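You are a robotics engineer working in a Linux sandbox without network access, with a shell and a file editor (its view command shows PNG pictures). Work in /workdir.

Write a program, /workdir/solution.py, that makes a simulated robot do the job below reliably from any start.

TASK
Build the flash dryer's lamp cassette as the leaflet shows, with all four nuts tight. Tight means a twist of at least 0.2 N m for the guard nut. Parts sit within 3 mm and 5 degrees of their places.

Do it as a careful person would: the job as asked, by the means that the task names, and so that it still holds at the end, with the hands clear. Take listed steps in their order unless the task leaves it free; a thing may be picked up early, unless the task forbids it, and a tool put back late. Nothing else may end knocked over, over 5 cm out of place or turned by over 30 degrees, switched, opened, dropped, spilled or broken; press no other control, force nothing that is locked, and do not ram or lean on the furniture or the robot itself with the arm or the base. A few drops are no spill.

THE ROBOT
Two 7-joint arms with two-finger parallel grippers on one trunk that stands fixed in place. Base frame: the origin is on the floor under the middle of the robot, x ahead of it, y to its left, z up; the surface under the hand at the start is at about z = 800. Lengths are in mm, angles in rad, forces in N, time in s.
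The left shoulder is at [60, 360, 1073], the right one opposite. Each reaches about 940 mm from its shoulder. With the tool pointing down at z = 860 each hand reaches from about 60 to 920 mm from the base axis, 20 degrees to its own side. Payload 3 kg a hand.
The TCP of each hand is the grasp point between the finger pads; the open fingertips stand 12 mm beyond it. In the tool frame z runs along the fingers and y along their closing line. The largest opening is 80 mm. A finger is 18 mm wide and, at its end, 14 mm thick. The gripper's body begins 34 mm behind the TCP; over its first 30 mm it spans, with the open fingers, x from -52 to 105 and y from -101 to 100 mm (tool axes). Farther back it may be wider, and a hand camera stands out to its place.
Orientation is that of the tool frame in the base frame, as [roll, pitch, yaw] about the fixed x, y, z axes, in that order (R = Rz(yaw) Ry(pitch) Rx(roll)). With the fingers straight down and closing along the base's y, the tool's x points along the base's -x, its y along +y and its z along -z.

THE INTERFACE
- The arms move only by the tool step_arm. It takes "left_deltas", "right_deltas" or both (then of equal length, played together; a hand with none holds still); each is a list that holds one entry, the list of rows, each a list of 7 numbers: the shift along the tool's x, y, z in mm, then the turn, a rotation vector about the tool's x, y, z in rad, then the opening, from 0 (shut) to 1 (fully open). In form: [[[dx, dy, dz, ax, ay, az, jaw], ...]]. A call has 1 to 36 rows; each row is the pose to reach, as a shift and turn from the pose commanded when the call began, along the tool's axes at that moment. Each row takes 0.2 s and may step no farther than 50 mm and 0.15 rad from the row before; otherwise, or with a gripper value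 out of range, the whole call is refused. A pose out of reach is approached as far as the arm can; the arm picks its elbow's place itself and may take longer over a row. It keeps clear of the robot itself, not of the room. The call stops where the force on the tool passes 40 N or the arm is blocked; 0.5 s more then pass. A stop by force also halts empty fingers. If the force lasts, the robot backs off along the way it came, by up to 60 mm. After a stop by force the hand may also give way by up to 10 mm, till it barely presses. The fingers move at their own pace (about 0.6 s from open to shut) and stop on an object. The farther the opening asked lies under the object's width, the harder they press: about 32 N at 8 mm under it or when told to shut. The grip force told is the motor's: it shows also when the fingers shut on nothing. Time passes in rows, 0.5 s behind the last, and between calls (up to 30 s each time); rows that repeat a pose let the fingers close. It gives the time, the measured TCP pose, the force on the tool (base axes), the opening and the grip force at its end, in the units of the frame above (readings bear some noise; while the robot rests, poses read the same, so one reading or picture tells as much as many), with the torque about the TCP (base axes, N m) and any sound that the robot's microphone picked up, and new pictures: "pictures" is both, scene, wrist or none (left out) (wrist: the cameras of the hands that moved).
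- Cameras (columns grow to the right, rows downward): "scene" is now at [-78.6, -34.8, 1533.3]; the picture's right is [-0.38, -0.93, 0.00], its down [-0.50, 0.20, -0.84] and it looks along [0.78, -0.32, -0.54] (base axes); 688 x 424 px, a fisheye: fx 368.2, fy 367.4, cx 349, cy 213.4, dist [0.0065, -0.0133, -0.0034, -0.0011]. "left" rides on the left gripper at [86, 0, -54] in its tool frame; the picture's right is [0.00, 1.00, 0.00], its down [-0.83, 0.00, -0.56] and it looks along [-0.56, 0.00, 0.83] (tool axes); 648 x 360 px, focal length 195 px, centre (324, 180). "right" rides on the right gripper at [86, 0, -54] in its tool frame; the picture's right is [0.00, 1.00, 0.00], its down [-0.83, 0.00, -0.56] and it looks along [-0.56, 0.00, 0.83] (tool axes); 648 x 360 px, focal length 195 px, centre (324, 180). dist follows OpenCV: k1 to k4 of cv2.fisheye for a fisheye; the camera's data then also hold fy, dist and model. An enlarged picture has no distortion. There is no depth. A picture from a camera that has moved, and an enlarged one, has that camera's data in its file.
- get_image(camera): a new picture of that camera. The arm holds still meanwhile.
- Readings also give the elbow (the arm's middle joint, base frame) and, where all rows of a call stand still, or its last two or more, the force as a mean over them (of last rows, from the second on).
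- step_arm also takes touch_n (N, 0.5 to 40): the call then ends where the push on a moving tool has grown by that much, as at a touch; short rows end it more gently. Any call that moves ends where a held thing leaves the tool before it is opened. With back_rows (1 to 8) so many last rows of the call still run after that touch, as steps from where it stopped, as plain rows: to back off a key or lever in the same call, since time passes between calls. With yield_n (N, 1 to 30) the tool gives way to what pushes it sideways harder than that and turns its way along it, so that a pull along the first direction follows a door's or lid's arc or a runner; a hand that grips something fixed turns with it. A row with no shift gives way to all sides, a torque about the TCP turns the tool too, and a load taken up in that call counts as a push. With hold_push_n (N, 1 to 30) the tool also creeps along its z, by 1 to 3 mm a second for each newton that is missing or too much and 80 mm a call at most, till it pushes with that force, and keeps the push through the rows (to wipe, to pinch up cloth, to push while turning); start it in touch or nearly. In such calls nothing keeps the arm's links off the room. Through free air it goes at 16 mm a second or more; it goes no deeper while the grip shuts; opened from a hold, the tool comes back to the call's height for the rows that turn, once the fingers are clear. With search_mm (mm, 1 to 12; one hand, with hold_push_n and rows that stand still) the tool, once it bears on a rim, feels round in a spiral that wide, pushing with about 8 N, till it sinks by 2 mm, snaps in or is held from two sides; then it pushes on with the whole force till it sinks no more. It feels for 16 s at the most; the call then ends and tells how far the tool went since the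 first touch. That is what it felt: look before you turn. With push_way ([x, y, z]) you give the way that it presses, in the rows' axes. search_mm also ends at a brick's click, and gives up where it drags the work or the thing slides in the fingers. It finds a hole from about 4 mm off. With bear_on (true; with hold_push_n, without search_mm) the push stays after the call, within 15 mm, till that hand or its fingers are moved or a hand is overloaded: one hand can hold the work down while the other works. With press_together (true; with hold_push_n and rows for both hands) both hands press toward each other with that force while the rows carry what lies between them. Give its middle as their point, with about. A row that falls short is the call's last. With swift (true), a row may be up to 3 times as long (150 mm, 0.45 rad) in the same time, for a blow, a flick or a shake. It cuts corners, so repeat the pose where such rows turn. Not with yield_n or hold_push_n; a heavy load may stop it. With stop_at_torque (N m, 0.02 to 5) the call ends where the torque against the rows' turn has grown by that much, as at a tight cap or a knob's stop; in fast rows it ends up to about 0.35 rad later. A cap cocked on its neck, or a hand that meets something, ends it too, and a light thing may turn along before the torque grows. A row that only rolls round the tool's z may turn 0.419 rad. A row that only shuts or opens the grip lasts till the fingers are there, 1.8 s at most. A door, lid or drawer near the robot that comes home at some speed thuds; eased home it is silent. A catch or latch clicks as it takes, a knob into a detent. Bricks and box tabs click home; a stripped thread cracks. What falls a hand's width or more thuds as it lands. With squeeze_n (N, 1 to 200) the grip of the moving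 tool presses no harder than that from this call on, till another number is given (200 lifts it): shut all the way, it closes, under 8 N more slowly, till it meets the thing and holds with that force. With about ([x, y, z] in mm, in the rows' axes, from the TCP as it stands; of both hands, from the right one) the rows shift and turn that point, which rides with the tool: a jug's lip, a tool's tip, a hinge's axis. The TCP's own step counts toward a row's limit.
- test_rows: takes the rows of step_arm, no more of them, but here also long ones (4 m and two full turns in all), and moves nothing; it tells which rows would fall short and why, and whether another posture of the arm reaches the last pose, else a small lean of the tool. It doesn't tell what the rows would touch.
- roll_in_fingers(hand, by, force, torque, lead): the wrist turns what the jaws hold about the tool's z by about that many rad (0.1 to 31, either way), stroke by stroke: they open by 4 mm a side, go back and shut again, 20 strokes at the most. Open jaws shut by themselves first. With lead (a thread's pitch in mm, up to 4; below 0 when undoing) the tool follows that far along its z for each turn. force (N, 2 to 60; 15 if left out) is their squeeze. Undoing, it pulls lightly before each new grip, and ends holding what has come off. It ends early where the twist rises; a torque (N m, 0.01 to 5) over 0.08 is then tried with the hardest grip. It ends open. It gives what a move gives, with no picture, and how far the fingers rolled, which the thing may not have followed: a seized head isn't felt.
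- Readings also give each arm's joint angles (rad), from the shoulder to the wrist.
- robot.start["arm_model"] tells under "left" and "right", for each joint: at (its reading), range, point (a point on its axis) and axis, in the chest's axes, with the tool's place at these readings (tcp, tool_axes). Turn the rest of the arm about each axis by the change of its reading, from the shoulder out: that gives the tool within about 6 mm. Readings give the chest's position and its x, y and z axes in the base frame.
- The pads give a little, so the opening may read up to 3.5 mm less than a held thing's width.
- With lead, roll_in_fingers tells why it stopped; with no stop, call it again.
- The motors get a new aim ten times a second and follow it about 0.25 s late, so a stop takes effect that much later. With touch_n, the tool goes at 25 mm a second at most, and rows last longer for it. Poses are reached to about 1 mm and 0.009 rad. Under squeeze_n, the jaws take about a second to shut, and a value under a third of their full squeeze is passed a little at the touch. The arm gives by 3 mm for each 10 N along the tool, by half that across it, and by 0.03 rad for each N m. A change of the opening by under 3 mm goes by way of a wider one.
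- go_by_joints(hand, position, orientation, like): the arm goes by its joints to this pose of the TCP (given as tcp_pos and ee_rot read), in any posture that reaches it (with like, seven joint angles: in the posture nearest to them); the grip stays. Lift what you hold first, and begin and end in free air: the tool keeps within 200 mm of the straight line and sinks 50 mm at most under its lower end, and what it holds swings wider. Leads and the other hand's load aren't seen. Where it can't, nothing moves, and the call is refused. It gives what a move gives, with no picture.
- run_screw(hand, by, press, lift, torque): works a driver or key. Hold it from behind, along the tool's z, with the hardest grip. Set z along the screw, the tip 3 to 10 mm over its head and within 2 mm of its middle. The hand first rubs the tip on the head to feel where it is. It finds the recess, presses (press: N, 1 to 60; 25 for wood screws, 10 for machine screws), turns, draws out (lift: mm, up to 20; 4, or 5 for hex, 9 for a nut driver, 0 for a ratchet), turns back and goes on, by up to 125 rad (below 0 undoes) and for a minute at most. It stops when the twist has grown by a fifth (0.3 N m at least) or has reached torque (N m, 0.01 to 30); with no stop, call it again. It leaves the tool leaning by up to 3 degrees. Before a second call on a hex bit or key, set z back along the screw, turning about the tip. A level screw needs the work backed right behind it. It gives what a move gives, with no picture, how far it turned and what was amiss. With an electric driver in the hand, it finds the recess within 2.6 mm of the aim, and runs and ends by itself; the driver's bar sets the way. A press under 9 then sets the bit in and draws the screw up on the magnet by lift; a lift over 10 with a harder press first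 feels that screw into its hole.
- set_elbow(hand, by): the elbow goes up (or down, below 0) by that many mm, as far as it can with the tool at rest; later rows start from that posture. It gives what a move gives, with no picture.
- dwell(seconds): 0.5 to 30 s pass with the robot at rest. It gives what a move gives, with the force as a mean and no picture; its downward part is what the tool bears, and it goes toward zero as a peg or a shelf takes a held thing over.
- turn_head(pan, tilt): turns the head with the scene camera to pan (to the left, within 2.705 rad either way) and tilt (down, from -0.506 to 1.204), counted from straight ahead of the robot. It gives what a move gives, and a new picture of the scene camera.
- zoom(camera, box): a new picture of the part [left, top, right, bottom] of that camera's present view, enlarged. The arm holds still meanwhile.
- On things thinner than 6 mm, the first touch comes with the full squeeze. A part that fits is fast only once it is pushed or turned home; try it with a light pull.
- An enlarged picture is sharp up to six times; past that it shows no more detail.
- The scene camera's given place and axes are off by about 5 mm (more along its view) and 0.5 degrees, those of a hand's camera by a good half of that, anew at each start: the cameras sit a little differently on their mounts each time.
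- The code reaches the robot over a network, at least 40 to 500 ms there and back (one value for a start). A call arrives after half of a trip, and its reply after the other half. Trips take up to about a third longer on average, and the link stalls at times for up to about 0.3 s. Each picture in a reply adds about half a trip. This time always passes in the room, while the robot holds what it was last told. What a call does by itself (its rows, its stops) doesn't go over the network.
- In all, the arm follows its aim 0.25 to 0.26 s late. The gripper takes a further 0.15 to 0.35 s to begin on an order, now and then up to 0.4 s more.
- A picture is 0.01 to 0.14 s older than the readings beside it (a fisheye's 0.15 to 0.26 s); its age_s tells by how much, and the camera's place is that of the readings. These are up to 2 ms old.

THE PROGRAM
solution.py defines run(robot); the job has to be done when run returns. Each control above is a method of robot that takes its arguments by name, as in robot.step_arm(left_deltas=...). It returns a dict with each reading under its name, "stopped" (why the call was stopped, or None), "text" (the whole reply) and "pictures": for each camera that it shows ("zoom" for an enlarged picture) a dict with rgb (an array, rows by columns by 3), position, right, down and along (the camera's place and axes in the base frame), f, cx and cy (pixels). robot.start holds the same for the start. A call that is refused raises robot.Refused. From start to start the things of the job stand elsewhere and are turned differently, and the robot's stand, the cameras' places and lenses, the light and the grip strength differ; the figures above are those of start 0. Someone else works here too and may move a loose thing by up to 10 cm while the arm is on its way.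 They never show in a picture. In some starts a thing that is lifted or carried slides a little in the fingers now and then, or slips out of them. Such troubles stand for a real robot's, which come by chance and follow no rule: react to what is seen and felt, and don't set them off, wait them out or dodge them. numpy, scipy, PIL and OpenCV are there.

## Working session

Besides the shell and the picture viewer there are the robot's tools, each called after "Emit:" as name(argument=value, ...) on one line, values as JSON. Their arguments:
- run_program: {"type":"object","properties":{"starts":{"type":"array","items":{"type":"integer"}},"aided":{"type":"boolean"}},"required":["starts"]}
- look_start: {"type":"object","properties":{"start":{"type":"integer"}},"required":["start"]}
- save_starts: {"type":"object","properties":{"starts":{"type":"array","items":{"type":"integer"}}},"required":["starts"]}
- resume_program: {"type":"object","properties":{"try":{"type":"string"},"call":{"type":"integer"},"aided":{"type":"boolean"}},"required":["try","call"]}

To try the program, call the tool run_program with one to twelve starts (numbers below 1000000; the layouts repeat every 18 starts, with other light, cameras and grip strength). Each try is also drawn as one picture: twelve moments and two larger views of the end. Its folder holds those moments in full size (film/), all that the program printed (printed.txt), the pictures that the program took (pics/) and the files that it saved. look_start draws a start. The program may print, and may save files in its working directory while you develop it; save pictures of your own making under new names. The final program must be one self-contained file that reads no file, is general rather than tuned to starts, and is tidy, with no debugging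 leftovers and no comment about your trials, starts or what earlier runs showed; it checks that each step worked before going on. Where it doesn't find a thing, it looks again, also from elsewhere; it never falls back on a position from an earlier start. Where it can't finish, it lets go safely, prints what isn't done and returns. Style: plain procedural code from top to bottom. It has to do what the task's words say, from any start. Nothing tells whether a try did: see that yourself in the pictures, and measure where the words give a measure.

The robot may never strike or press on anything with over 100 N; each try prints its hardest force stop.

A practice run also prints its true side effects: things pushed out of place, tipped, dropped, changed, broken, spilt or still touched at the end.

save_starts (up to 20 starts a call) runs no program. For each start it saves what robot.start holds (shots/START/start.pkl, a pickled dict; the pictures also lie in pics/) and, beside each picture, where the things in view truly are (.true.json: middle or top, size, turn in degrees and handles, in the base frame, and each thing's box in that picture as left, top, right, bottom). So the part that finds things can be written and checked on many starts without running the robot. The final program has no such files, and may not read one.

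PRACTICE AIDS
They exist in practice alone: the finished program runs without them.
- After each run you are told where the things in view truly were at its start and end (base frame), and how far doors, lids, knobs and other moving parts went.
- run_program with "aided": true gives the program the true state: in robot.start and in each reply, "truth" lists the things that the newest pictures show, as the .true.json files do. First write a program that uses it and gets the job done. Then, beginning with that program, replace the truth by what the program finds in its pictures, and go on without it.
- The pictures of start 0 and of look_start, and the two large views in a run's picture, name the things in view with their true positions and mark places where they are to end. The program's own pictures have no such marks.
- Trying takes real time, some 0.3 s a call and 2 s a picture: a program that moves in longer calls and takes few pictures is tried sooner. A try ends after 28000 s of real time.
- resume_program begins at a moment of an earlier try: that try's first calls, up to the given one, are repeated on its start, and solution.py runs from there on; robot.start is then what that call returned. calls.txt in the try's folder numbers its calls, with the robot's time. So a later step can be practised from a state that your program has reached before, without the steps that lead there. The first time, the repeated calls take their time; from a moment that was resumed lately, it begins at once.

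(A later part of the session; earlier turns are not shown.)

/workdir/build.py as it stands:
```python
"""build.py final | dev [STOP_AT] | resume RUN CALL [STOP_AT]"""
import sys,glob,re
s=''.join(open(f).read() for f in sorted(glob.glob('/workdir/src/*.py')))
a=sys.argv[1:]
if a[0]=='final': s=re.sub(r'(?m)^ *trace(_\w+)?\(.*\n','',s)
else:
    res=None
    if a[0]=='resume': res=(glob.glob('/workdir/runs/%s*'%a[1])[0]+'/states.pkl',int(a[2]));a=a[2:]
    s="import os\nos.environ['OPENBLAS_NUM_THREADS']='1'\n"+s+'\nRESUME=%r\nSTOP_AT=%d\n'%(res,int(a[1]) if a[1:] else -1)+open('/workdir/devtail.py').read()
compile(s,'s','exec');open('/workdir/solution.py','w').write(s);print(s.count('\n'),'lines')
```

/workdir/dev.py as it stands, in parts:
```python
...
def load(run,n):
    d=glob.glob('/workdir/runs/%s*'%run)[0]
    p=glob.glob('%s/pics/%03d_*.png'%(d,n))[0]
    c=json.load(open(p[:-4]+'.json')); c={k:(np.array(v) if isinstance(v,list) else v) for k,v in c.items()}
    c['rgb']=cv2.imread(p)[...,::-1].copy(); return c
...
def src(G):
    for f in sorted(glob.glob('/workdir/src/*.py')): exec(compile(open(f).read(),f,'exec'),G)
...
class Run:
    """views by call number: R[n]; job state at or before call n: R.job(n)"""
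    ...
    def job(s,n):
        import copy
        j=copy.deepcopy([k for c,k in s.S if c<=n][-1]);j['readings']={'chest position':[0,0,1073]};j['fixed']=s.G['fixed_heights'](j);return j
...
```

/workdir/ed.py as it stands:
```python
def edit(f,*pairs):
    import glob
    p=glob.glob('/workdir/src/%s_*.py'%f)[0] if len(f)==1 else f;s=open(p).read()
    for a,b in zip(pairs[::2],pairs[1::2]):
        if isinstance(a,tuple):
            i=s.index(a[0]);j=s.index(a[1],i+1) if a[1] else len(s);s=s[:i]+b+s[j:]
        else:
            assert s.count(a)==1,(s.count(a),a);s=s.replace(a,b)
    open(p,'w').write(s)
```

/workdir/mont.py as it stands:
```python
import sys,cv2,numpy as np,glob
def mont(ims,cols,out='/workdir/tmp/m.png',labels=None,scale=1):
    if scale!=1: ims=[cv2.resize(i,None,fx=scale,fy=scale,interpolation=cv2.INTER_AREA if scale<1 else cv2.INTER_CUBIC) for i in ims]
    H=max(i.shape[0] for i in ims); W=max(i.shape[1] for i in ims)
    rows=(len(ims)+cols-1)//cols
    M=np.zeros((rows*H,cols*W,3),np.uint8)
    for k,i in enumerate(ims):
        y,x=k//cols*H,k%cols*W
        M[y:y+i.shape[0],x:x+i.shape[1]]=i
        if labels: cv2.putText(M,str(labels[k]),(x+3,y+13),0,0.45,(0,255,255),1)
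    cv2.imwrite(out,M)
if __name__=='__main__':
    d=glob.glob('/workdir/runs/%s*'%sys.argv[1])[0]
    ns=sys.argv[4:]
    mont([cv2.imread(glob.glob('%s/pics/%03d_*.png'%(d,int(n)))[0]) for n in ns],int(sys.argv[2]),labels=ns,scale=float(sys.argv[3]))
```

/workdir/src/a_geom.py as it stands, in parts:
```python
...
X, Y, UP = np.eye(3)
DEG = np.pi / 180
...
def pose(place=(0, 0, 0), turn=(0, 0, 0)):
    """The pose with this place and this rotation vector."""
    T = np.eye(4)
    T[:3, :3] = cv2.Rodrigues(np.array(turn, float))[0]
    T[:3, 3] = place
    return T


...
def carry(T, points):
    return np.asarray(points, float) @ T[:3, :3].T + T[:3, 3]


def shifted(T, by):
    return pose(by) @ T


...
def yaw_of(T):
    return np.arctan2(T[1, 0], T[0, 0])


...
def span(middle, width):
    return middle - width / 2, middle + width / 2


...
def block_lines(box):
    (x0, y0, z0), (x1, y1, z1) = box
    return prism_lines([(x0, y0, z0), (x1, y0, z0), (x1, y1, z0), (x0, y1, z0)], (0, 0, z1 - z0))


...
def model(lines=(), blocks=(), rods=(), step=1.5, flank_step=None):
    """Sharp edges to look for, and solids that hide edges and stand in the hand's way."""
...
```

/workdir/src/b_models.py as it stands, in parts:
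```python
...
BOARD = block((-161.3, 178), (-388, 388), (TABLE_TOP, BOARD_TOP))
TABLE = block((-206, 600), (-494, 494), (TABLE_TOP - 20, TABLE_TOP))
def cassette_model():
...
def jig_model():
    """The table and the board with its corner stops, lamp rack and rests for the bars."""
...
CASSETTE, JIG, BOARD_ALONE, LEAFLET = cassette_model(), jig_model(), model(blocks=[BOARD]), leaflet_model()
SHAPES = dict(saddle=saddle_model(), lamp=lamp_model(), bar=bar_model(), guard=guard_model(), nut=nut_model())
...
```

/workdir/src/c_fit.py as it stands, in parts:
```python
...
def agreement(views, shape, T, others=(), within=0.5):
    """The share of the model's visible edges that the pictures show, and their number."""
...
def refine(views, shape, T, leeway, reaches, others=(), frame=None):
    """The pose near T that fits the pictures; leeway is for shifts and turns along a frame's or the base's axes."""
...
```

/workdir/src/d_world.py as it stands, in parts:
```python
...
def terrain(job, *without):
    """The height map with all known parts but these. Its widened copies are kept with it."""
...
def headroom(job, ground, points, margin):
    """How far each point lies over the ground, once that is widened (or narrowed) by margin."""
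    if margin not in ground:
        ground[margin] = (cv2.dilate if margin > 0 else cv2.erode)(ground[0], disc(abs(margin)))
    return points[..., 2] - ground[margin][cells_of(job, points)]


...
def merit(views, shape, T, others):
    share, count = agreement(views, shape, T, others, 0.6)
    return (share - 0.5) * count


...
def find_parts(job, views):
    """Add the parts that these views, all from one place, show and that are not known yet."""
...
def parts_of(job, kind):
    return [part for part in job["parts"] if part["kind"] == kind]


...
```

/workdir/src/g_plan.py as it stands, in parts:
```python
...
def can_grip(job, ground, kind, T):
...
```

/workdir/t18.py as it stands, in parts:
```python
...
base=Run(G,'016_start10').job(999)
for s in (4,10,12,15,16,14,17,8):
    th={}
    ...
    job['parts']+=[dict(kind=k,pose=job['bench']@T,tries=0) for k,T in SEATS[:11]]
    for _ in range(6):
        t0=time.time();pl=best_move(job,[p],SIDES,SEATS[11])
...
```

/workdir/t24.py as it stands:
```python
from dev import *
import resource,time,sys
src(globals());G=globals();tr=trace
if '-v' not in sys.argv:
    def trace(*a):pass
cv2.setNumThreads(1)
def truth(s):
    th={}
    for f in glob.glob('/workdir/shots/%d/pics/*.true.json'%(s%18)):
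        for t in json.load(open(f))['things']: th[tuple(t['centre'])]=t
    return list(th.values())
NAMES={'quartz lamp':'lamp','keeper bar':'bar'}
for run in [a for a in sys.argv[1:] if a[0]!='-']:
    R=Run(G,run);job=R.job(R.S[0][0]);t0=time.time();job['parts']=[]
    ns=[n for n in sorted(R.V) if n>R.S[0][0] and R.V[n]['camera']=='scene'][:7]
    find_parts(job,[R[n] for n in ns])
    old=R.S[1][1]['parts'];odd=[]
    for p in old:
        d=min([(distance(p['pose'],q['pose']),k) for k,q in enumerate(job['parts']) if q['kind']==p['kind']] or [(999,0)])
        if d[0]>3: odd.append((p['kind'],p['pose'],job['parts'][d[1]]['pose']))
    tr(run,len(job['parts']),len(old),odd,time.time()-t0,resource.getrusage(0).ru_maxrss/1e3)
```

```bash
cd /workdir && cat > t25.py <<'EOF'
from dev import *
import resource,time,sys
src(globals());G=globals();tr=trace
def trace(*a):pass
cv2.setNumThreads(1)
ob=best_refined
def best_refined(views, shape, poses, leeway, others):
    fits = [refine(views, shape, T, leeway, (2.5, 1.8, 1.2, 0.8), others) for T in poses]
    if shape is SHAPES['lamp'] and fits[0][0,3]>800: tr('  ',[(P,T,merit(views,shape,T,others),agreement(views,shape,T,others,0.6)[0]) for P,T in zip(poses,fits)])
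    return max(fits, key=lambda T: merit(views, shape, T, others))
for run in [a for a in sys.argv[1:] if a[0]!='-']:
    R=Run(G,run);job=R.job(R.S[0][0]);t0=time.time();job['parts']=[]
    ns=[n for n in sorted(R.V) if n>R.S[0][0] and R.V[n]['camera']=='scene'][:7]
    tr(run,ns)
    find_parts(job,[R[n] for n in ns])
EOF
export OPENBLAS_NUM_THREADS=1; python3 t25.py 017_start16 016_start11
```

```text
017_start16 (33 34 35 36 37 38 39)
   ((<830.4 178.4 828.3 y89.0 t0.0> <830.8 179.0 828.3 y89.8 t0.0> 105.74 0.79) (<830.4 178.4 828.3 y90.0 t0.0> <832.6 179.1 828.3 y91.1 t0.0> 2.82 0.51) (<830.4 178.4 828.3 y91.0 t0.0> <832.7 179.0 828.3 y91.4 t0.0> 9.47 0.53) (<836.6 179.7 823.6 y90.0 t0.0> <837.1 180.9 823.6 y89.9 t0.0> 83.98 0.73) (<828.9 178.4 828.3 y88.0 t0.0> <830.8 179.0 828.3 y89.8 t0.0> 106.72 0.80))
   ((<860.4 185.1 805.8 y89.8 t0.0> <860.5 185.2 805.8 y89.8 t0.0> 23.50 0.65) (<830.8 179.0 828.3 y89.8 t0.0> <832.2 179.1 828.3 y90.8 t0.0> 10.26 0.53))
   ((<950.9 242.9 805.8 y110.0 t0.0> <949.8 241.9 805.8 y110.6 t0.0> -20.64 0.38) (<949.5 242.4 805.8 y109.0 t0.0> <947.2 242.0 805.8 y108.7 t0.0> -12.50 0.43) (<949.5 242.4 805.8 y107.0 t0.0> <948.6 242.3 805.8 y106.6 t0.0> -33.12 0.31) (<949.5 242.4 805.8 y108.0 t0.0> <947.3 241.5 805.8 y108.7 t0.0> -6.50 0.46) (<950.9 242.9 805.8 y111.0 t0.0> <949.9 241.9 805.8 y110.7 t0.0> -20.81 0.38))
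   ((<947.3 241.5 805.8 y108.7 t0.0> <947.2 241.8 805.8 y108.7 t0.0> -11.15 0.44))
016_start11 (31 32 33 34 35 36 37)
   ((<829.9 280.0 828.9 y90.0 t0.0> <829.7 279.8 828.9 y90.0 t0.0> 80.16 0.78) (<834.6 281.9 824.2 y90.0 t0.0> <835.9 282.2 824.2 y90.1 t0.0> 71.44 0.75) (<828.4 280.0 828.9 y89.0 t0.0> <829.8 279.8 828.9 y90.0 t0.0> 81.00 0.79) (<829.9 280.0 828.9 y91.0 t0.0> <829.7 279.8 828.9 y90.0 t0.0> 79.93 0.78) (<828.4 280.0 828.9 y88.0 t0.0> <829.7 279.8 828.9 y90.0 t0.0> 80.10 0.78))
   ((<859.4 288.9 806.4 y90.0 t0.0> <859.5 291.4 806.4 y90.1 t0.0> 34.23 0.75) (<843.6 284.0 818.4 y90.0 t0.0> <843.7 285.4 818.4 y90.1 t0.0> 62.32 0.72) (<829.8 279.8 828.9 y90.0 t0.0> <829.7 279.8 828.9 y90.0 t0.0> 79.93 0.78))
```

```bash
cd /workdir && python3 - <<'EOF'
from ed import edit
edit('d','''    fits = [refine(views, shape, T, leeway, (2.5, 1.8, 1.2, 0.8), others) for T in poses]
''','''    fits = [refine(views, shape, T, leeway, reaches, others)
            for T in poses for reaches in ((2.5, 1.8, 1.2, 0.8), (1.0, 0.8))]
''')
EOF
export OPENBLAS_NUM_THREADS=1; (python3 t24.py $(ls runs | grep -E '^016_') 2>&1 | tail -12) & (python3 t24.py 017_start0 017_start2 017_start4 017_start16 2>&1 | tail; cat t22.py; python3 t22.py | tail -30); wait
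```

```text
017_start0 19 19 () 16.09 358.32
017_start2 19 19 () 15.66 372.39
017_start4 19 19 () 12.39 372.39
017_start16 19 19 () 11.57 372.39
exec(open('t21.py').read().split("if __name__")[0])
import time
pars=eval(sys.argv[1])
for par in pars:
    SHAPES['lamp']=lm(*par);rng=np.random.default_rng(0);E=[];t0=time.time()
    for (R,n,T,t),(R2,n2,_,t2) in zip(cases,cases[1:]):
        if n2!=n+2: continue
        job=R.job(n);T0=pose(t['centre'],t['yaw']*DEG*UP)
        job['parts']=[p for p in job['parts'] if p['kind']!='lamp' or distance(p['pose'],T0)>20]
        P=turned(shifted(T,rng.normal(0,2,3)*(1,1,0)),rng.normal(0,1)*DEG*UP)
        part=dict(kind='lamp',pose=P,views=[]);job['parts'].append(part)
        ok=refit(job,part,R[n],True),refit(job,part,R[n2],False)
        e=[*(inverse(T0)@part['pose'])[:3,3],wrapped(2*(yaw_of(part['pose'])-yaw_of(T0)))/2/DEG];E.append(e)
        if max(map(abs,e))>1.3 or not all(ok): tr('  ',R.d[-12:],n,e,ok)
    E=np.array(E);tr(par,len(E),E.mean(0),E.std(0),time.time()-t0)
87
016_start0 19 19 ((lamp <720.2 229.6 828.6 y88.0 t0.0> <715.8 229.7 828.4 y90.1 t0.0>)) 16.72 331.07
016_start10 19 19 ((bar <547.8 -339.3 824.8 y89.9 t0.0> <550.5 -340.6 821.8 y89.9 t0.0>)) 13.12 374.38
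016_start11 19 19 ((lamp <858.9 290.2 806.6 y90.1 t0.0> <829.7 279.8 828.9 y90.0 t0.0>)) 11.95 374.38
016_start13 19 19 ((bar <548.1 229.7 823.8 y89.9 t0.0> <554.5 231.0 816.8 y89.8 t0.0>) (lamp <859.2 237.4 806.2 y90.0 t0.0> <829.8 229.9 828.5 y89.9 t0.0>) (saddle <864.3 259.8 824.0 y130.4 t0.6> <871.7 257.7 812.0 y131.6 t0.8>)) 15.34 374.38
016_start3 19 19 () 11.56 374.38
016_start6 19 19 () 12.86 374.38Traceback (most recent call last):
  File "/workdir/t22.py", line 3, in <module>
    pars=eval(sys.argv[1])
              ~~~~~~~~^^^
IndexError: list index out of range
```

```bash
cd /workdir && cat t21.py; python3 - <<'EOF'
import json,glob
for s in (13,10):
    th={}
    for f in glob.glob('/workdir/shots/%d/pics/*.true.json'%(s%18)):
        for t in json.load(open(f))['things']: th[tuple(t['centre'])]=t
    print([(t['name'],t['centre'],t.get('yaw')) for t in th.values() if 'bar' in t['name'] or t['centre'][0]>850])
EOF
```

```text
from dev import *
import re,sys,os
src(globals());G=globals();tr=trace
def trace(*a):pass
cases=[]
for d in sorted(glob.glob('runs/01[67]_*')):
    try:R=Run(G,d[5:])
    except Exception as e: continue
    for l in open(d+'/log.txt'):
        m=re.match(r'(\d+) \d+ +refit lamp <(\S+) (\S+) (\S+) y(\S+) t',l)
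        if m and int(m[1]) in R.V and R.V[int(m[1])]['truth']:
            n=int(m[1]);T=pose([float(m[i]) for i in (2,3,4)],float(m[5])*DEG*UP)
            ls=[t for t in R.V[n]['truth'] if t['name']=='quartz lamp']
            if not ls: continue
            t=min(ls,key=lambda t:np.linalg.norm(t['centre']-T[:3,3]))
            if np.linalg.norm(t['centre']-T[:3,3])<15 and t['centre'][2]<835: cases.append((R,n,T,t))
print(len(cases))
def lm(r,rc,step,fs,g):
    lines=[line for at,q in ((100,rc),(76.3,rc),(g,r-.2)) if at for s in (-1,1) for line in loop(ring(s*at*X,X,q,int(32/step)))]
    return model(lines,rods=[rod(-75.5*X,75.5*X,r),rod(75.5*X,100*X,rc),rod(-100*X,-75.5*X,rc)],step=step,flank_step=fs)
if __name__=='__main__':
  V=[(R[n],t) for R,n,T,t in cases[::2]]
  for par in [(6.4,5,2.5,2.5,0),(6.2,5,2.5,2.5,0),(6.2,4.85,2.5,2.5,0),(6.2,4.9,1,3,0),(6.2,4.9,1,3,75.3),(6.2,4.9,1,3,74.5),(6.3,4.9,1,3,75.3),(6.1,4.9,1,3,75.3)]:
    S=lm(*par);E=[]
    for v,t in V:
        T0=pose(t['centre'],t['yaw']*DEG*UP);T=best_refined([v],S,[T0],(3,3,3,.03,.03,.1),())
        E.append([*(inverse(T0)@T)[:3,3],*agreement([v],S,T,(),.6)])
    E=np.array(E);tr(par,E.mean(0),E.std(0))
[('lamp saddle', [872.0, 258.0, 812.0], 131.0), ('keeper bar', [547.0, 230.0, 825.0], -90.0), ('keeper bar', [547.0, -290.0, 825.0], -90.0)]
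[('quartz lamp', [867.0, 266.0, 806.0], 91.0), ('keeper bar', [547.0, 180.0, 825.0], -90.0), ('keeper bar', [547.0, -340.0, 825.0], -90.0)]
```

```bash
cd /workdir && grep -n "JIG" src/*.py; python3 - <<'EOF'
from ed import edit
edit('b','def jig_model():','def jig_blocks():',
'span(260 * a + 60 * b, 8)','span(260 * a + 60 * b, 10)',
'''    blocks = [BOARD]
''','''    blocks = [TABLE, BOARD]
''',
'''    return model([line for box in blocks for line in block_lines(box)[4:8]], blocks + [TABLE], step=3)''','''    return blocks''',
'CASSETTE, JIG, BOARD_ALONE, LEAFLET = cassette_model(), jig_model(), model','CASSETTE, BOARD_ALONE, LEAFLET = cassette_model(), model')
edit('d','for box in JIG["blocks"]:','for box in jig_blocks():')
EOF
export OPENBLAS_NUM_THREADS=1; (python3 t24.py 016_start13 016_start10 2>&1 | tail -12; python3 t18.py) & (python3 t22.py "[(6.2,4.9,1,3,0)]" | tail -30); wait
```

```text
src/b_models.py:97:CASSETTE, JIG, BOARD_ALONE, LEAFLET = cassette_model(), jig_model(), model(blocks=[BOARD]), leaflet_model()
src/d_world.py:31:    for box in JIG["blocks"]:
016_start13 19 19 ((lamp <859.2 237.4 806.2 y90.0 t0.0> <829.8 229.9 828.5 y89.9 t0.0>) (saddle <864.3 259.8 824.0 y130.4 t0.6> <871.7 257.7 812.0 y131.6 t0.8>)) 15.72 354.54
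016_start10 19 19 ((bar <550.9 180.2 821.8 y90.1 t0.0> <548.2 179.3 824.8 y90.1 t0.0>)) 9.76 354.54
87
   /016_start11 249 (-0.19 -1.89 -0.07 1.74) (True True)
   s/017_start2 324 (1.59 -0.27 -0.89 0.17) (True True)
   s/017_start2 343 (0.28 0.19 -1.37 -0.19) (True True)
(6.20 4.90 1 3 0) 45 (-0.12 -0.21 -0.50 -0.05) (0.49 0.41 0.41 0.35) 27.42
4 <867.0 -98.0 806.4 y91.0 t0.0> None 0.15
    None False 24.82
10 <867.0 266.0 806.4 y91.0 t0.0> (left <865.5 332.0 814.9 y91.0 t177.5> <-66.0 0.0 8.5 y180.0 t180.0> 27.00 True 6.77) 0.18
12 <957.0 309.0 806.4 y-60.0 t0.0> (left <909.4 386.6 817.5 y117.8 t164.0> <-87.6 0.0 27.0 y180.0 t170.0> 17.00 False 23.13) 0.17
15 <895.0 257.0 806.4 y95.0 t0.0> (left <892.5 256.8 817.6 y95.0 t167.5> <-0.0 0.0 11.5 y180.0 t180.0> 27.00 True 4.49) 0.16
16 <950.0 244.0 806.4 y109.0 t0.0> None 0.11
    (-11.35 -3.91 0.00) (left (<942.7 241.5 823.9 y19.0 t141.0> <925.9 235.7 817.6 y19.0 t141.0>) (-9.46 -3.26 0.00) True -2.56) 0.79
16 <940.5 240.7 806.4 y109.0 t0.0> (left <908.6 326.0 817.5 y106.8 t164.0> <-87.6 0.0 27.0 y180.0 t170.0> 17.00 False 20.47) 0.16
14 <840.0 50.0 818.4 y-80.0 t0.0> (left <834.7 72.3 828.3 y99.3 t171.0> <-21.9 0.0 11.9 y180.0 t175.0> 27.00 True 3.45) 0.19
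17 <836.0 103.0 818.4 y101.0 t0.0> (left <831.3 125.3 826.9 y100.8 t174.4> <-21.9 0.0 10.4 y180.0 t175.0> 27.00 True 2.09) 0.20
8 <838.0 -84.0 818.4 y87.0 t0.0> (right <836.7 -84.8 828.3 y-92.3 t171.0> <0.0 0.0 10.0 y180.0 t175.0> 27.00 True 3.29) 0.21
```

```bash
cd /workdir && cat > t26.py <<'EOF'
exec(open('t18.py').read().split("    for _ in range(6)")[0].replace('(4,10,12,15,16,14,17,8)','(4,)'))
g=terrain(job,p);skin = carry(p["pose"], SHAPES["lamp"]["skin"])
along, across = pose(turn=yaw_of(p["pose"]) * UP)[:3, :2].T
trace(job['leaflet'],job['bench'],along,across)
for a in range(-220,1,20):
    row=''
    for b in range(0,-40,-2):
        T=shifted(p['pose'],a*along+b*across)
        way = np.vstack([np.linspace(0, a * along, 8), a * along + np.linspace(0, b * across, 8)])
        row+=('#' if can_grip(job,g,'lamp',T) else '.')+(' ' if headroom(job, g, skin + way[:, None], -3).min() > -2 else 'x')
    print(a,row)
EOF
OPENBLAS_NUM_THREADS=1 python3 t26.py; grep -n "leaflet" runs/017_start4/log.txt
```

```text
<943.3 -182.7 802.9 y-3.4 t29.6> <675.0 -180.0 820.0 y0.0 t0.0> (-0.02 1.00 0.00) (-1.00 -0.02 0.00)
-220 . . . . # # # . . . . . . . . . . . . . 
-200 . . . . # # # . . . . . . . . . . . . . 
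-180 . . . . # # # . . . . . . . . . . . . . 
-160 . . . . # # # . . . . . . . . . . . . . 
-140 . . . . # # # . . . . . . . . . . . . . 
-120 . . . . # # # . . . . . . . . . . . . . 
-100 . . . . . . . . . . . . . . . . . . . . 
-80 . . . . . . . . . . . . . . . . . . . . 
-60 . . . . . . . . . . . . . . . . . . . . 
-40 . . . . . . . . . . . . . . . . . . . . 
-20 . . . . . # . . . . . . . . . . . . . . 
0 . . . . . . . . . . . . . . . . . . . . 
2:8 12 leaflet (1.00 220) <273.4 -88.3 -17.2 y7.2 t30.9>
16:31 88 leaflet (1.00 224) <273.4 -88.6 -17.0 y6.9 t29.8>
```

```bash
cd /workdir && cat > t26.py <<'EOF'
from dev import *
import time
src(globals());G=globals()
job=Run(G,'017_start4').job(335)
p=max(parts_of(job,'lamp'),key=lambda p:p['pose'][0,3]);trace(p['pose']);p['pose']=pose((867,-98,806.4),91*DEG*UP)
g=terrain(job,p);skin = carry(p["pose"], SHAPES["lamp"]["skin"])
along, across = pose(turn=yaw_of(p["pose"]) * UP)[:3, :2].T
trace(job['leaflet'],job['bench'],along,across,[(q['kind'],q['pose']) for q in job['parts'] if q['pose'][0,3]>800])
for a in range(-420,361,30):
    row=''
    for b in range(0,-30,-2):
        T=shifted(p['pose'],a*along+b*across)
        way = np.vstack([np.linspace(0, a * along, 8), a * along + np.linspace(0, b * across, 8)])
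        row+=('#' if can_grip(job,g,'lamp',T) else '.')+(' ' if headroom(job, g, skin + way[:, None], -3).min() > -2 else 'x')
    print('%5d'%a,row)
EOF
OPENBLAS_NUM_THREADS=1 python3 t26.py
```

```text
<867.7 -98.7 806.4 y90.9 t0.0>
<948.3 -269.1 803.0 y6.8 t29.8> <674.7 -181.0 820.0 y-0.0 t0.0> (-0.02 1.00 0.00) (-1.00 -0.02 0.00) ((lamp <867.0 -98.0 806.4 y91.0 t0.0>))
 -420 # # # # # # # # # # # # # # # 
 -390 . . # # # # # # # # # # # # # 
 -360 . . # # # # # # # # # # # # # 
 -330 . . # # # # # # # # # # # # # 
 -300 . . # # # # # # # # # # # # # 
 -270 . . # # # # # # # # # # # # # 
 -240 . . . # # # # # # # # # # # # 
 -210 . . . # # # # # # # # # # # # 
 -180 . . . # # # # # # # # # # # # 
 -150 . . . # # # # # # # # # # # # 
 -120 . . . . # # # # # # # # # # # 
  -90 . . . . . . # # # # # # # # . 
  -60 . . . . . . . . . . . . . . . 
  -30 . . . . . # . . . . . . . . . 
    0 . . . . . . . . . . . . . . . 
   30 . . . . . . . . . . . . . . . 
   60 . . . . . . . . . . . . . . . 
   90 . . . . . . . . . . . . . . . 
  120 . . . . . . . . . . . . . . . 
  150 . . . . . . . . . . . . . . . 
  180 . . . . . . . . . . # . . . . 
  210 . . . . . . . . # # # # # # # 
  240 # # # # # # # # # # # # # # # 
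  270 # # # # # # # # # # # # # # # 
  300 # # # # # # # # # # # # # # # 
  330 # # # # # # # # # # # # # # # 
  360 # # # # # # # # # # # # # # # 
```

```bash
cd /workdir && python3 - <<'EOF'
from ed import edit
edit('g','range(-140, 141, 20)','range(-280, 281, 40)')
EOF
rm -f STOP; python3 build.py resume 017_start2 578
```

```text
1952 lines
```

Emit:
resume_program(try="017_start2", call=578, aided=true)

```text
start 2: the program crashed; ended at 1136 s after 0 calls; force stops 0; side effects: none; picture: runs/019_start2/film.png
truly, at the start (base frame, mm): lamp saddle middle [689.0, 246.0, 824.0], turned -67.0 degrees; lamp saddle middle [637.0, 223.0, 824.0], turned -45.0 degrees; lamp saddle middle [616.0, 329.0, 812.0], turned -112.0 degrees; lamp saddle middle [678.0, 161.0, 824.0], turned 115.0 degrees; lamp saddle middle [876.0, 9.0, 824.0], turned 129.0 degrees; lamp saddle middle [585.0, 21.0, 824.0], turned -15.0 degrees; lamp saddle middle [583.0, -21.0, 824.0], turned -167.0 degrees; quartz lamp middle [766.0, 180.0, 829.0], turned -90.0 degrees; quartz lamp middle [810.0, 304.0, 818.0], turned -177.0 degrees; quartz lamp middle [842.0, 180.0, 829.0], turned -90.0 degrees; quartz lamp middle [880.0, 180.0, 829.0], turned -90.0 degrees; keeper bar middle [597.0, 180.0, 825.0], turned -90.0 degrees; keeper bar middle [597.0, -340.0, 825.0], turned -90.0 degrees; lamp guard middle [860.0, -416.0, 822.0], turned -95.0 degrees; guard nut middle [585.0, -128.0, 820.0], turned 20.0 degrees; guard nut middle [543.0, -238.0, 812.0], turned 90.0 degrees
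truly, at the end (base frame, mm): lamp saddle middle [784.0, 8.0, 832.0], turned -90.0 degrees; lamp saddle middle [708.0, 8.0, 832.0], turned 90.0 degrees; lamp saddle middle [689.0, -165.0, 832.0], turned -91.0 degrees; lamp saddle middle [755.0, -168.0, 836.0], turned -90.0 degrees; lamp saddle middle [745.0, 8.0, 832.0], turned 90.0 degrees; lamp saddle middle [661.0, -168.0, 836.0], turned 93.0 degrees; lamp saddle middle [783.0, -168.0, 832.0], turned -90.0 degrees; lamp saddle middle [669.0, 9.0, 832.0], turned -90.0 degrees; quartz lamp middle [783.0, -81.0, 838.0], turned -90.0 degrees; quartz lamp middle [672.0, -78.0, 843.0], turned 92.0 degrees; quartz lamp middle [843.0, 180.0, 829.0], turned -90.0 degrees; quartz lamp middle [709.0, -81.0, 836.0], turned -90.0 degrees; keeper bar middle [726.0, 8.0, 849.0], turned 0.0 degrees; keeper bar middle [725.0, -193.0, 825.0], turned 176.0 degrees; lamp guard middle [727.0, -80.0, 864.0], turned -90.0 degrees; guard nut middle [815.0, 8.0, 876.0], turned -22.0 degrees
Traceback (most recent call last):
  File "solution.py", line 1899, in run
    job = {"robot": robot, "readings": dict(robot.start), "scene picture": robot.start["pictures"]["scene"],
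                                                                           ~~~~~~~~~~~~~~~~~~~~~~~^^^^^^^^^
KeyError: 'scene'
```

```bash
cd /workdir; python3 build.py dev
```

```text
1952 lines
```

Emit:
run_program(starts=[20,22,30,23], aided=true)

```text
start 20: the program ran to its end; ended at 589 s after 322 calls; force stops 0; side effects: none; picture: runs/020_start20/film.png
truly, at the start (base frame, mm): lamp saddle middle [689.0, 246.0, 824.0], turned -67.0 degrees; lamp saddle middle [637.0, 223.0, 824.0], turned -45.0 degrees; lamp saddle middle [855.0, 50.0, 824.0], turned 5.0 degrees; lamp saddle middle [616.0, 329.0, 812.0], turned -112.0 degrees; lamp saddle middle [678.0, 161.0, 824.0], turned 115.0 degrees; lamp saddle middle [585.0, 21.0, 824.0], turned -15.0 degrees; lamp saddle middle [583.0, -21.0, 824.0], turned -167.0 degrees; quartz lamp middle [766.0, 180.0, 829.0], turned -90.0 degrees; quartz lamp middle [810.0, 304.0, 818.0], turned -177.0 degrees; quartz lamp middle [842.0, 180.0, 829.0], turned -90.0 degrees; quartz lamp middle [880.0, 180.0, 829.0], turned -90.0 degrees; keeper bar middle [597.0, 180.0, 825.0], turned -90.0 degrees; keeper bar middle [597.0, -340.0, 825.0], turned -90.0 degrees; lamp guard middle [860.0, -416.0, 822.0], turned -95.0 degrees; guard nut middle [585.0, -128.0, 820.0], turned 20.0 degrees; guard nut middle [543.0, -238.0, 812.0], turned 90.0 degrees
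truly, at the end (base frame, mm): lamp saddle middle [782.0, 7.0, 832.0], turned -90.0 degrees; lamp saddle middle [667.0, 8.0, 832.0], turned 90.0 degrees; lamp saddle middle [705.0, -169.0, 832.0], turned -90.0 degrees; lamp saddle middle [743.0, -168.0, 832.0], turned -90.0 degrees; lamp saddle middle [743.0, 8.0, 832.0], turned 90.0 degrees; lamp saddle middle [877.0, 8.0, 824.0], turned 130.0 degrees; lamp saddle middle [782.0, -169.0, 832.0], turned -90.0 degrees; lamp saddle middle [705.0, 8.0, 832.0], turned -90.0 degrees; quartz lamp middle [657.0, 143.0, 818.0], turned -75.0 degrees; quartz lamp middle [810.0, 302.0, 818.0], turned -177.0 degrees; quartz lamp middle [842.0, 180.0, 829.0], turned -90.0 degrees; quartz lamp middle [880.0, 180.0, 829.0], turned -90.0 degrees; keeper bar middle [597.0, 180.0, 825.0], turned -90.0 degrees; keeper bar middle [597.0, -340.0, 825.0], turned -90.0 degrees; lamp guard middle [860.0, -416.0, 822.0], turned -95.0 degrees; guard nut middle [585.0, -128.0, 820.0], turned 20.0 degrees
stopped: dev: no progress
not done: 1 saddle(s) not in place
not done: 4 lamp(s) not in place
not done: 2 bar(s) not in place
not done: 1 guard(s) not in place
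not done: 4 nut(s) not in place
0 of 4 nuts are tight

start 22: the program ran to its end; ended at 754 s after 378 calls; force stops 0; side effects: none; picture: runs/020_start22/film.png
truly, at the start (base frame, mm): lamp saddle middle [602.0, -35.0, 824.0], turned -177.0 degrees; lamp saddle middle [905.0, 91.0, 812.0], turned -59.0 degrees; lamp saddle middle [871.0, 171.0, 812.0], turned 150.0 degrees; lamp saddle middle [627.0, 103.0, 824.0], turned 40.0 degrees; lamp saddle middle [502.0, 191.0, 818.0], turned 123.0 degrees; lamp saddle middle [536.0, -179.0, 824.0], turned 179.0 degrees; lamp saddle middle [705.0, 78.0, 824.0], turned -123.0 degrees; lamp saddle middle [670.0, 34.0, 824.0], turned -155.0 degrees; quartz lamp middle [652.0, 236.0, 807.0], turned 3.0 degrees; quartz lamp middle [754.0, 80.0, 829.0], turned -90.0 degrees; quartz lamp middle [792.0, 80.0, 829.0], turned -90.0 degrees; quartz lamp middle [867.0, -98.0, 806.0], turned 91.0 degrees; keeper bar middle [547.0, 80.0, 825.0], turned -90.0 degrees; keeper bar middle [547.0, -440.0, 825.0], turned -90.0 degrees; lamp guard middle [745.0, -440.0, 822.0], turned -90.0 degrees; guard nut middle [583.0, -438.0, 820.0], turned -1.0 degrees
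truly, at the end (base frame, mm): lamp saddle middle [618.0, -93.0, 832.0], turned 89.0 degrees; lamp saddle middle [656.0, -269.0, 832.0], turned -90.0 degrees; lamp saddle middle [618.0, -269.0, 832.0], turned 89.0 degrees; lamp saddle middle [732.0, -92.0, 832.0], turned -90.0 degrees; lamp saddle middle [694.0, -268.0, 832.0], turned 90.0 degrees; lamp saddle middle [694.0, -93.0, 832.0], turned 90.0 degrees; lamp saddle middle [732.0, -269.0, 832.0], turned 90.0 degrees; lamp saddle middle [656.0, -93.0, 832.0], turned 90.0 degrees; quartz lamp middle [657.0, -182.0, 838.0], turned -90.0 degrees; quartz lamp middle [732.0, -179.0, 838.0], turned -90.0 degrees; quartz lamp middle [694.0, -181.0, 838.0], turned -90.0 degrees; quartz lamp middle [867.0, -98.0, 806.0], turned 91.0 degrees; keeper bar middle [547.0, 80.0, 825.0], turned -90.0 degrees; keeper bar middle [547.0, -440.0, 825.0], turned -90.0 degrees; lamp guard middle [745.0, -440.0, 822.0], turned -90.0 degrees; guard nut middle [583.0, -438.0, 820.0], turned -1.0 degrees
stopped: a lamp lies where it cannot be gripped
not done: 1 lamp(s) not in place
not done: 2 bar(s) not in place
not done: 1 guard(s) not in place
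not done: 4 nut(s) not in place
0 of 4 nuts are tight

start 30: the program ran to its end; ended at 742 s after 417 calls; force stops 1, the hardest at 40 N; side effects: none; picture: runs/020_start30/film.png
truly, at the start (base frame, mm): lamp saddle middle [537.0, 201.0, 812.0], turned 96.0 degrees; lamp saddle middle [903.0, 175.0, 824.0], turned 36.0 degrees; lamp saddle middle [879.0, -16.0, 824.0], turned -93.0 degrees; lamp saddle middle [711.0, 213.0, 824.0], turned -145.0 degrees; lamp saddle middle [837.0, 381.0, 810.0], turned 105.0 degrees; lamp saddle middle [541.0, 301.0, 810.0], turned -161.0 degrees; lamp saddle middle [577.0, 40.0, 824.0], turned -9.0 degrees; lamp saddle middle [638.0, 358.0, 824.0], turned -168.0 degrees; quartz lamp middle [766.0, 230.0, 829.0], turned -90.0 degrees; quartz lamp middle [804.0, 230.0, 829.0], turned -90.0 degrees; quartz lamp middle [842.0, 230.0, 829.0], turned -90.0 degrees; quartz lamp middle [957.0, 310.0, 807.0], turned -60.0 degrees; keeper bar middle [597.0, 230.0, 825.0], turned -90.0 degrees; keeper bar middle [597.0, -290.0, 825.0], turned -90.0 degrees; lamp guard middle [818.0, -321.0, 822.0], turned -88.0 degrees; guard nut middle [621.0, -457.0, 808.0], turned -110.0 degrees
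truly, at the end (base frame, mm): lamp saddle middle [745.0, -118.0, 832.0], turned -90.0 degrees; lamp saddle middle [668.0, -118.0, 832.0], turned 90.0 degrees; lamp saddle middle [783.0, -118.0, 832.0], turned -90.0 degrees; lamp saddle middle [782.0, 58.0, 832.0], turned -90.0 degrees; lamp saddle middle [668.0, 57.0, 832.0], turned -90.0 degrees; lamp saddle middle [707.0, -119.0, 832.0], turned -90.0 degrees; lamp saddle middle [706.0, 58.0, 832.0], turned 89.0 degrees; lamp saddle middle [744.0, 58.0, 832.0], turned -90.0 degrees; quartz lamp middle [707.0, -32.0, 838.0], turned -90.0 degrees; quartz lamp middle [745.0, -30.0, 838.0], turned -90.0 degrees; quartz lamp middle [783.0, -31.0, 838.0], turned -90.0 degrees; quartz lamp middle [944.0, 297.0, 806.0], turned -68.0 degrees; keeper bar middle [597.0, 230.0, 825.0], turned -90.0 degrees; keeper bar middle [597.0, -290.0, 825.0], turned -90.0 degrees; lamp guard middle [818.0, -321.0, 822.0], turned -88.0 degrees; guard nut middle [621.0, -457.0, 808.0], turned -110.0 degrees
stopped: a lamp lies where it cannot be gripped
not done: 1 lamp(s) not in place
not done: 2 bar(s) not in place
not done: 1 guard(s) not in place
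not done: 4 nut(s) not in place
0 of 4 nuts are tight

start 23: the program ran to its end; ended at 321 s after 160 calls; force stops 0; side effects: none; picture: runs/020_start23/film.png
truly, at the start (base frame, mm): lamp saddle middle [722.0, 283.0, 812.0], turned 39.0 degrees; lamp saddle middle [662.0, 248.0, 824.0], turned -11.0 degrees; lamp saddle middle [881.0, -83.0, 810.0], turned 160.0 degrees; lamp saddle middle [483.0, 241.0, 812.0], turned 115.0 degrees; lamp saddle middle [597.0, 53.0, 824.0], turned -174.0 degrees; lamp saddle middle [500.0, -3.0, 818.0], turned 122.0 degrees; lamp saddle middle [584.0, 286.0, 810.0], turned 121.0 degrees; lamp saddle middle [815.0, -144.0, 824.0], turned 13.0 degrees; quartz lamp middle [716.0, 130.0, 829.0], turned -90.0 degrees; quartz lamp middle [754.0, 130.0, 829.0], turned -90.0 degrees; quartz lamp middle [792.0, 130.0, 829.0], turned -90.0 degrees; quartz lamp middle [627.0, 235.0, 818.0], turned -87.0 degrees; keeper bar middle [547.0, 130.0, 825.0], turned -90.0 degrees; keeper bar middle [547.0, -390.0, 825.0], turned -90.0 degrees; lamp guard middle [745.0, -390.0, 822.0], turned -90.0 degrees; guard nut middle [872.0, -235.0, 812.0], turned 85.0 degrees
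truly, at the end (base frame, mm): lamp saddle middle [656.0, -42.0, 832.0], turned 90.0 degrees; lamp saddle middle [618.0, -42.0, 832.0], turned 90.0 degrees; lamp saddle middle [881.0, -83.0, 810.0], turned 160.0 degrees; lamp saddle middle [732.0, -218.0, 832.0], turned -90.0 degrees; lamp saddle middle [732.0, -42.0, 832.0], turned 90.0 degrees; lamp saddle middle [520.0, -1.0, 824.0], turned 117.0 degrees; lamp saddle middle [584.0, 286.0, 810.0], turned 121.0 degrees; lamp saddle middle [695.0, -42.0, 832.0], turned -90.0 degrees; quartz lamp middle [716.0, 130.0, 829.0], turned -90.0 degrees; quartz lamp middle [754.0, 130.0, 829.0], turned -90.0 degrees; quartz lamp middle [792.0, 130.0, 829.0], turned -90.0 degrees; quartz lamp middle [627.0, 235.0, 818.0], turned -87.0 degrees; keeper bar middle [547.0, 130.0, 825.0], turned -90.0 degrees; keeper bar middle [547.0, -390.0, 825.0], turned -90.0 degrees; lamp guard middle [745.0, -390.0, 822.0], turned -90.0 degrees; guard nut middle [872.0, -235.0, 812.0], turned 85.0 degrees
stopped: there is no place to put the saddle
not done: 3 saddle(s) not in place
not done: 4 lamp(s) not in place
not done: 2 bar(s) not in place
not done: 1 guard(s) not in place
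not done: 4 nut(s) not in place
0 of 4 nuts are tight
```

```bash
cd /workdir; grep -E "STATE|PLAN|FREE|replan|put " runs/020_start20/log.txt | tail -42 | cut -c1-220
```

```text
119 227 STATE 15 open; real 219 cpu 27 mem 383
119 227 PLAN right saddle <585.2 20.5 823.7 y165.7 t0.8> <584.0 18.1 833.3 y-116.1 t164.4> 38.19 True 3.17
125 243  replan (<583.5 18.4 832.9 y-117.0 t160.0> <-0.0 0.0 10.0 y90.0 t160.0> 38.19 True 3.32)
129 250  put True <782.0 -167.7 831.5 y90.2 t0.0> 0.99
142 267 STATE 14 open; real 255 cpu 29 mem 383
142 267 PLAN left saddle <616.6 328.2 811.6 y68.1 t0.6> <616.6 328.1 818.6 y80.1 t179.4> 42.19 False 7.51
148 283  replan (<617.7 332.3 818.5 y68.5 t180.0> <-4.0 0.0 7.0 y180.0 t180.0> 38.00 False 6.82)
153 292  put False <660.5 95.0 823.5 y-75.0 t0.0> 5.75
160 302 STATE 14 open; real 281 cpu 32 mem 383
160 302 PLAN right saddle <657.9 95.2 823.5 y-75.1 t0.0> <657.9 95.2 830.5 y-165.1 t180.0> 34.00 True 0.52
166 319  replan (<657.9 95.4 830.5 y-164.9 t180.0> <0.0 0.0 7.0 y90.0 t180.0> 34.00 True 0.02)
170 326  put True <744.1 -167.0 831.5 y90.2 t0.0> 0.01
183 348 STATE 13 open; real 326 cpu 34 mem 383
183 348 PLAN left saddle <854.7 49.5 823.7 y4.6 t1.0> <852.2 53.7 836.8 y118.3 t159.5> 35.38 True 9.34
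189 364  replan (<855.2 49.5 834.2 y119.5 t155.0> <4.0 0.0 10.0 y90.0 t155.0> 34.38 True 8.94)
193 370  put True <706.4 -168.0 831.5 y90.2 t0.0> 1.63
196 375  put False <659.7 94.5 824.9 y30.1 t7.0> 6.36
203 387 STATE 13 open; real 357 cpu 36 mem 383
203 387 PLAN right saddle <659.2 93.9 823.5 y31.5 t0.0> <659.2 93.9 830.5 y-58.5 t180.0> 34.00 True 0.51
209 404  replan (<658.8 94.5 830.5 y-58.4 t180.0> <0.0 0.0 7.0 y90.0 t180.0> 34.00 True 0.01)
213 410  put True <705.7 -167.0 831.5 y90.1 t0.0> 0.01
224 425 STATE 12 open; real 387 cpu 38 mem 383
231 445 PLAN left lamp <766.4 179.4 828.2 y90.0 t0.0> <766.4 179.4 835.2 y90.0 t180.0> 27.00 False 7.50
235 455  replan (<765.6 180.0 835.2 y90.0 t180.0> <-0.0 0.0 7.0 y180.0 t180.0> 27.00 False 7.50)
239 462  put False <654.5 144.9 817.7 y-75.0 t0.0> 6.94
246 471 STATE 12 open; real 417 cpu 43 mem 383
246 471 PLAN left saddle <876.0 8.6 823.5 y128.9 t0.0> <872.9 10.2 837.6 y152.9 t150.0> 46.38 False 20.23
250 480  replan (<873.4 9.9 837.6 y153.2 t150.0> <4.0 0.0 14.0 y180.0 t150.0> 46.38 False 20.28)
256 489 STATE 12 open; real 428 cpu 44 mem 383
265 497 STATE 12 open; real 438 cpu 45 mem 383
265 497 PLAN left saddle <876.6 8.3 823.5 y129.2 t0.0> <873.4 9.9 837.6 y153.2 t150.0> 46.38 False 22.77
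269 510  replan (<873.5 9.8 837.6 y153.6 t150.0> <4.0 0.0 14.0 y180.0 t150.0> 46.38 False 22.29)
275 519 STATE 12 open; real 450 cpu 46 mem 383
284 526 STATE 12 open; real 460 cpu 47 mem 383
284 526 PLAN left saddle <876.6 8.2 823.5 y129.6 t0.0> <873.5 9.8 837.6 y153.6 t150.0> 46.38 False 24.80
288 540  replan (<873.3 10.6 837.6 y154.5 t150.0> <4.0 0.0 14.0 y180.0 t150.0> 46.38 False 24.24)
294 549 STATE 12 open; real 471 cpu 49 mem 383
303 556 STATE 12 open; real 481 cpu 50 mem 383
303 556 PLAN left saddle <876.5 9.1 823.5 y130.5 t0.0> <873.3 10.6 837.6 y154.5 t150.0> 46.38 False 26.73
307 569  replan (<874.1 9.5 837.6 y154.3 t150.0> <4.0 0.0 14.0 y180.0 t150.0> 46.38 False 26.35)
313 579 STATE 12 open; real 493 cpu 51 mem 383
322 586 STATE 12 open; real 503 cpu 52 mem 383
```

```bash
cd /workdir && tail -32 runs/020_start22/log.txt | cut -c1-200; echo; tail -24 runs/020_start23/log.txt | cut -c1-200
```

```text
362 694 FREE lamp <866.6 -98.0 806.0 y90.4 t0.0> (0.58 -80.00 -0.00) None
362 694 STATE 8 open; real 592 cpu 65 mem 423
362 694   travel right <861.9 -98.6 874.5 y18.0 t159.9> -> <861.9 -99.6 936.0 y18.0 t160.0> at (874 874 936 936) (862 862 862 862)
364 704   refit lamp <866.6 -98.0 806.0 y90.4 t0.0> -> <867.0 -97.9 806.5 y90.5 t0.0> 63.50
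364 704   rests <866.9 -97.8 806.0 y90.4 t0.0> True False 62.50
364 704    there? lamp <866.9 -97.8 806.0 y90.4 t0.0> 0.88 175 0.90
364 704   travel right <860.7 -99.8 937.0 y18.1 t160.1> -> <861.9 -99.6 876.0 y18.0 t160.0> at (937 937 876 876) (861 861 862 862)
366 707   refit lamp <866.9 -97.8 806.0 y90.4 t0.0> -> <867.0 -97.8 806.5 y90.5 t0.4> 117
366 707   rests <866.9 -97.9 806.0 y90.4 t0.0> True False 118
366 707    there? lamp <866.9 -97.9 806.0 y90.4 t0.0> 0.89 156 0.90
366 707 FREE lamp <866.9 -97.9 806.0 y90.4 t0.0> (0.59 -80.00 -0.00) None
366 707 STATE 8 open; real 607 cpu 74 mem 423
366 707   travel right <863.8 -99.2 877.6 y18.2 t160.1> -> <862.1 -99.5 936.0 y18.0 t160.0> at (878 878 936 936) (864 864 862 862)
368 718   refit lamp <866.9 -97.9 806.0 y90.4 t0.0> -> <866.8 -98.4 806.9 y90.4 t0.2> 62.85
368 718   rests <866.6 -98.2 806.0 y90.4 t0.0> True False 53.00
368 718    there? lamp <866.6 -98.2 806.0 y90.4 t0.0> 0.86 172 0.90
368 718   travel right <862.2 -98.5 935.0 y17.6 t159.5> -> <862.1 -99.5 876.0 y18.0 t160.0> at (935 935 876 876) (862 862 862 862)
370 721   refit lamp <866.6 -98.2 806.0 y90.4 t0.0> -> <866.9 -98.4 807.1 y90.4 t0.1> 118
370 721   rests <866.5 -98.0 806.0 y90.4 t0.0> True False 105
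370 721    there? lamp <866.5 -98.0 806.0 y90.4 t0.0> 0.88 159 0.91
370 721 FREE lamp <866.5 -98.0 806.0 y90.4 t0.0> (0.57 -80.00 -0.00) None
370 721 STATE 8 open; real 621 cpu 82 mem 423
370 721   travel right <860.5 -99.2 875.9 y18.1 t160.4> -> <866.5 -98.0 936.0 y18.0 t160.0> at (876 876 936 936) (860 860 867 867)
372 732   refit lamp <866.5 -98.0 806.0 y90.4 t0.0> -> <867.0 -98.1 806.9 y90.4 t0.1> 62.00
372 732   rests <866.7 -98.0 806.0 y90.4 t0.0> True False 60.50
372 732    there? lamp <866.7 -98.0 806.0 y90.4 t0.0> 0.87 173 0.90
372 732   travel right <865.6 -98.8 936.1 y18.1 t159.8> -> <861.8 -99.6 876.0 y18.0 t160.0> at (936 936 876 876) (866 866 862 862)
374 735   refit lamp <866.7 -98.0 806.0 y90.4 t0.0> -> <866.9 -98.0 806.4 y90.5 t0.2> 122
374 735   rests <866.8 -98.0 806.0 y90.4 t0.0> True False 116
374 735    there? lamp <866.8 -98.0 806.0 y90.4 t0.0> 0.87 157 0.91
374 735 FREE lamp <866.8 -98.0 806.0 y90.4 t0.0> (0.56 -80.00 -0.00) None
375 743   travel right <863.1 -98.4 876.7 y17.6 t160.0> -> <380.0 -640.0 1080.0 y180.0 t180.0> at (909 909 1080 1080) (863 863 380 380)

149 298  put False <609.8 45.1 824.7 y90.0 t5.0> 5.87
149 298   travel right <497.0 -2.8 836.9 y-49.8 t155.1> -> <609.8 45.8 869.9 y-90.0 t170.0> at (873 873 873 873) (497 497 610 610)
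150 300     ! step_arm right hand out of reach, approached as far as the arm can: row 5 (row 5: joint 3, 6 at its end (1 is at the shoulder); short by 7.0 mm and 0.035 rad)
150 300  put False <609.8 45.1 824.7 y90.0 t5.0> 5.87
150 300   travel right <511.8 2.4 871.4 y-55.4 t159.5> -> <609.8 45.8 869.9 y-90.0 t170.0> at (872 872 872 872) (512 512 610 610)
151 302     ! step_arm right hand out of reach, approached as far as the arm can: row 3 (row 3: joint 3, 6 at its end (1 is at the shoulder); short by 12.0 mm and 0.07 rad)
151 302  put False <609.8 45.1 824.7 y90.0 t5.0> 5.87
151 302   travel right <512.1 1.8 872.5 y-55.9 t159.5> -> <609.8 45.8 869.9 y-90.0 t170.0> at (872 872 872 872) (512 512 610 610)
152 303     ! step_arm right hand out of reach, approached as far as the arm can: row 3 (row 3: joint 3, 6 at its end (1 is at the shoulder); short by 11.0 mm and 0.07 rad)
152 303  put False <609.8 45.1 824.7 y90.0 t5.0> 5.87
152 303   travel right <512.4 1.8 872.4 y-56.5 t160.0> -> <609.8 45.8 869.9 y-90.0 t170.0> at (872 872 872 872) (512 512 610 610)
153 304     ! step_arm right hand out of reach, approached as far as the arm can: row 3 (row 3: joint 3, 6 at its end (1 is at the shoulder); short by 12.0 mm and 0.07 rad)
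153 304  put False <609.8 45.1 824.7 y90.0 t5.0> 5.87
153 304   travel right <513.2 2.2 872.4 y-57.0 t159.9> -> <609.8 45.8 869.9 y-90.0 t170.0> at (872 872 872 872) (513 513 610 610)
154 306     ! step_arm right hand out of reach, approached as far as the arm can: row 3 (row 3: joint 3, 6 at its end (1 is at the shoulder); short by 11.0 mm and 0.07 rad)
154 306  put False <609.8 45.1 824.7 y90.0 t5.0> 5.87
154 306   travel right <513.1 2.1 872.2 y-57.5 t160.4> -> <609.8 45.8 869.9 y-90.0 t170.0> at (872 872 872 872) (513 513 610 610)
155 307     ! step_arm right hand out of reach, approached as far as the arm can: row 3 (row 3: joint 3, 6 at its end (1 is at the shoulder); short by 12.0 mm and 0.07 rad)
155 307  put False <609.8 45.1 824.7 y90.0 t5.0> 5.87
155 307   travel right <513.2 0.8 872.2 y-58.0 t160.4> -> <609.8 45.8 869.9 y-90.0 t170.0> at (872 872 872 872) (513 513 610 610)
156 309     ! step_arm right hand out of reach, approached as far as the arm can: row 3 (row 3: joint 3, 6 at its end (1 is at the shoulder); short by 11.0 mm and 0.07 rad)
157 311     ! step_arm touch 9 
158 313   travel right <514.7 -0.3 836.3 y-58.5 t160.3> -> <380.0 -640.0 1080.0 y180.0 t180.0> at (870 870 1080 1080) (515 515 380 380)
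159 315     ! step_arm right hand out of reach, approached as far as the arm can: row 7 (row 7: joint 3, 6 at its end (1 is at the shoulder); short by 33.0 mm and 0.105 rad)
```

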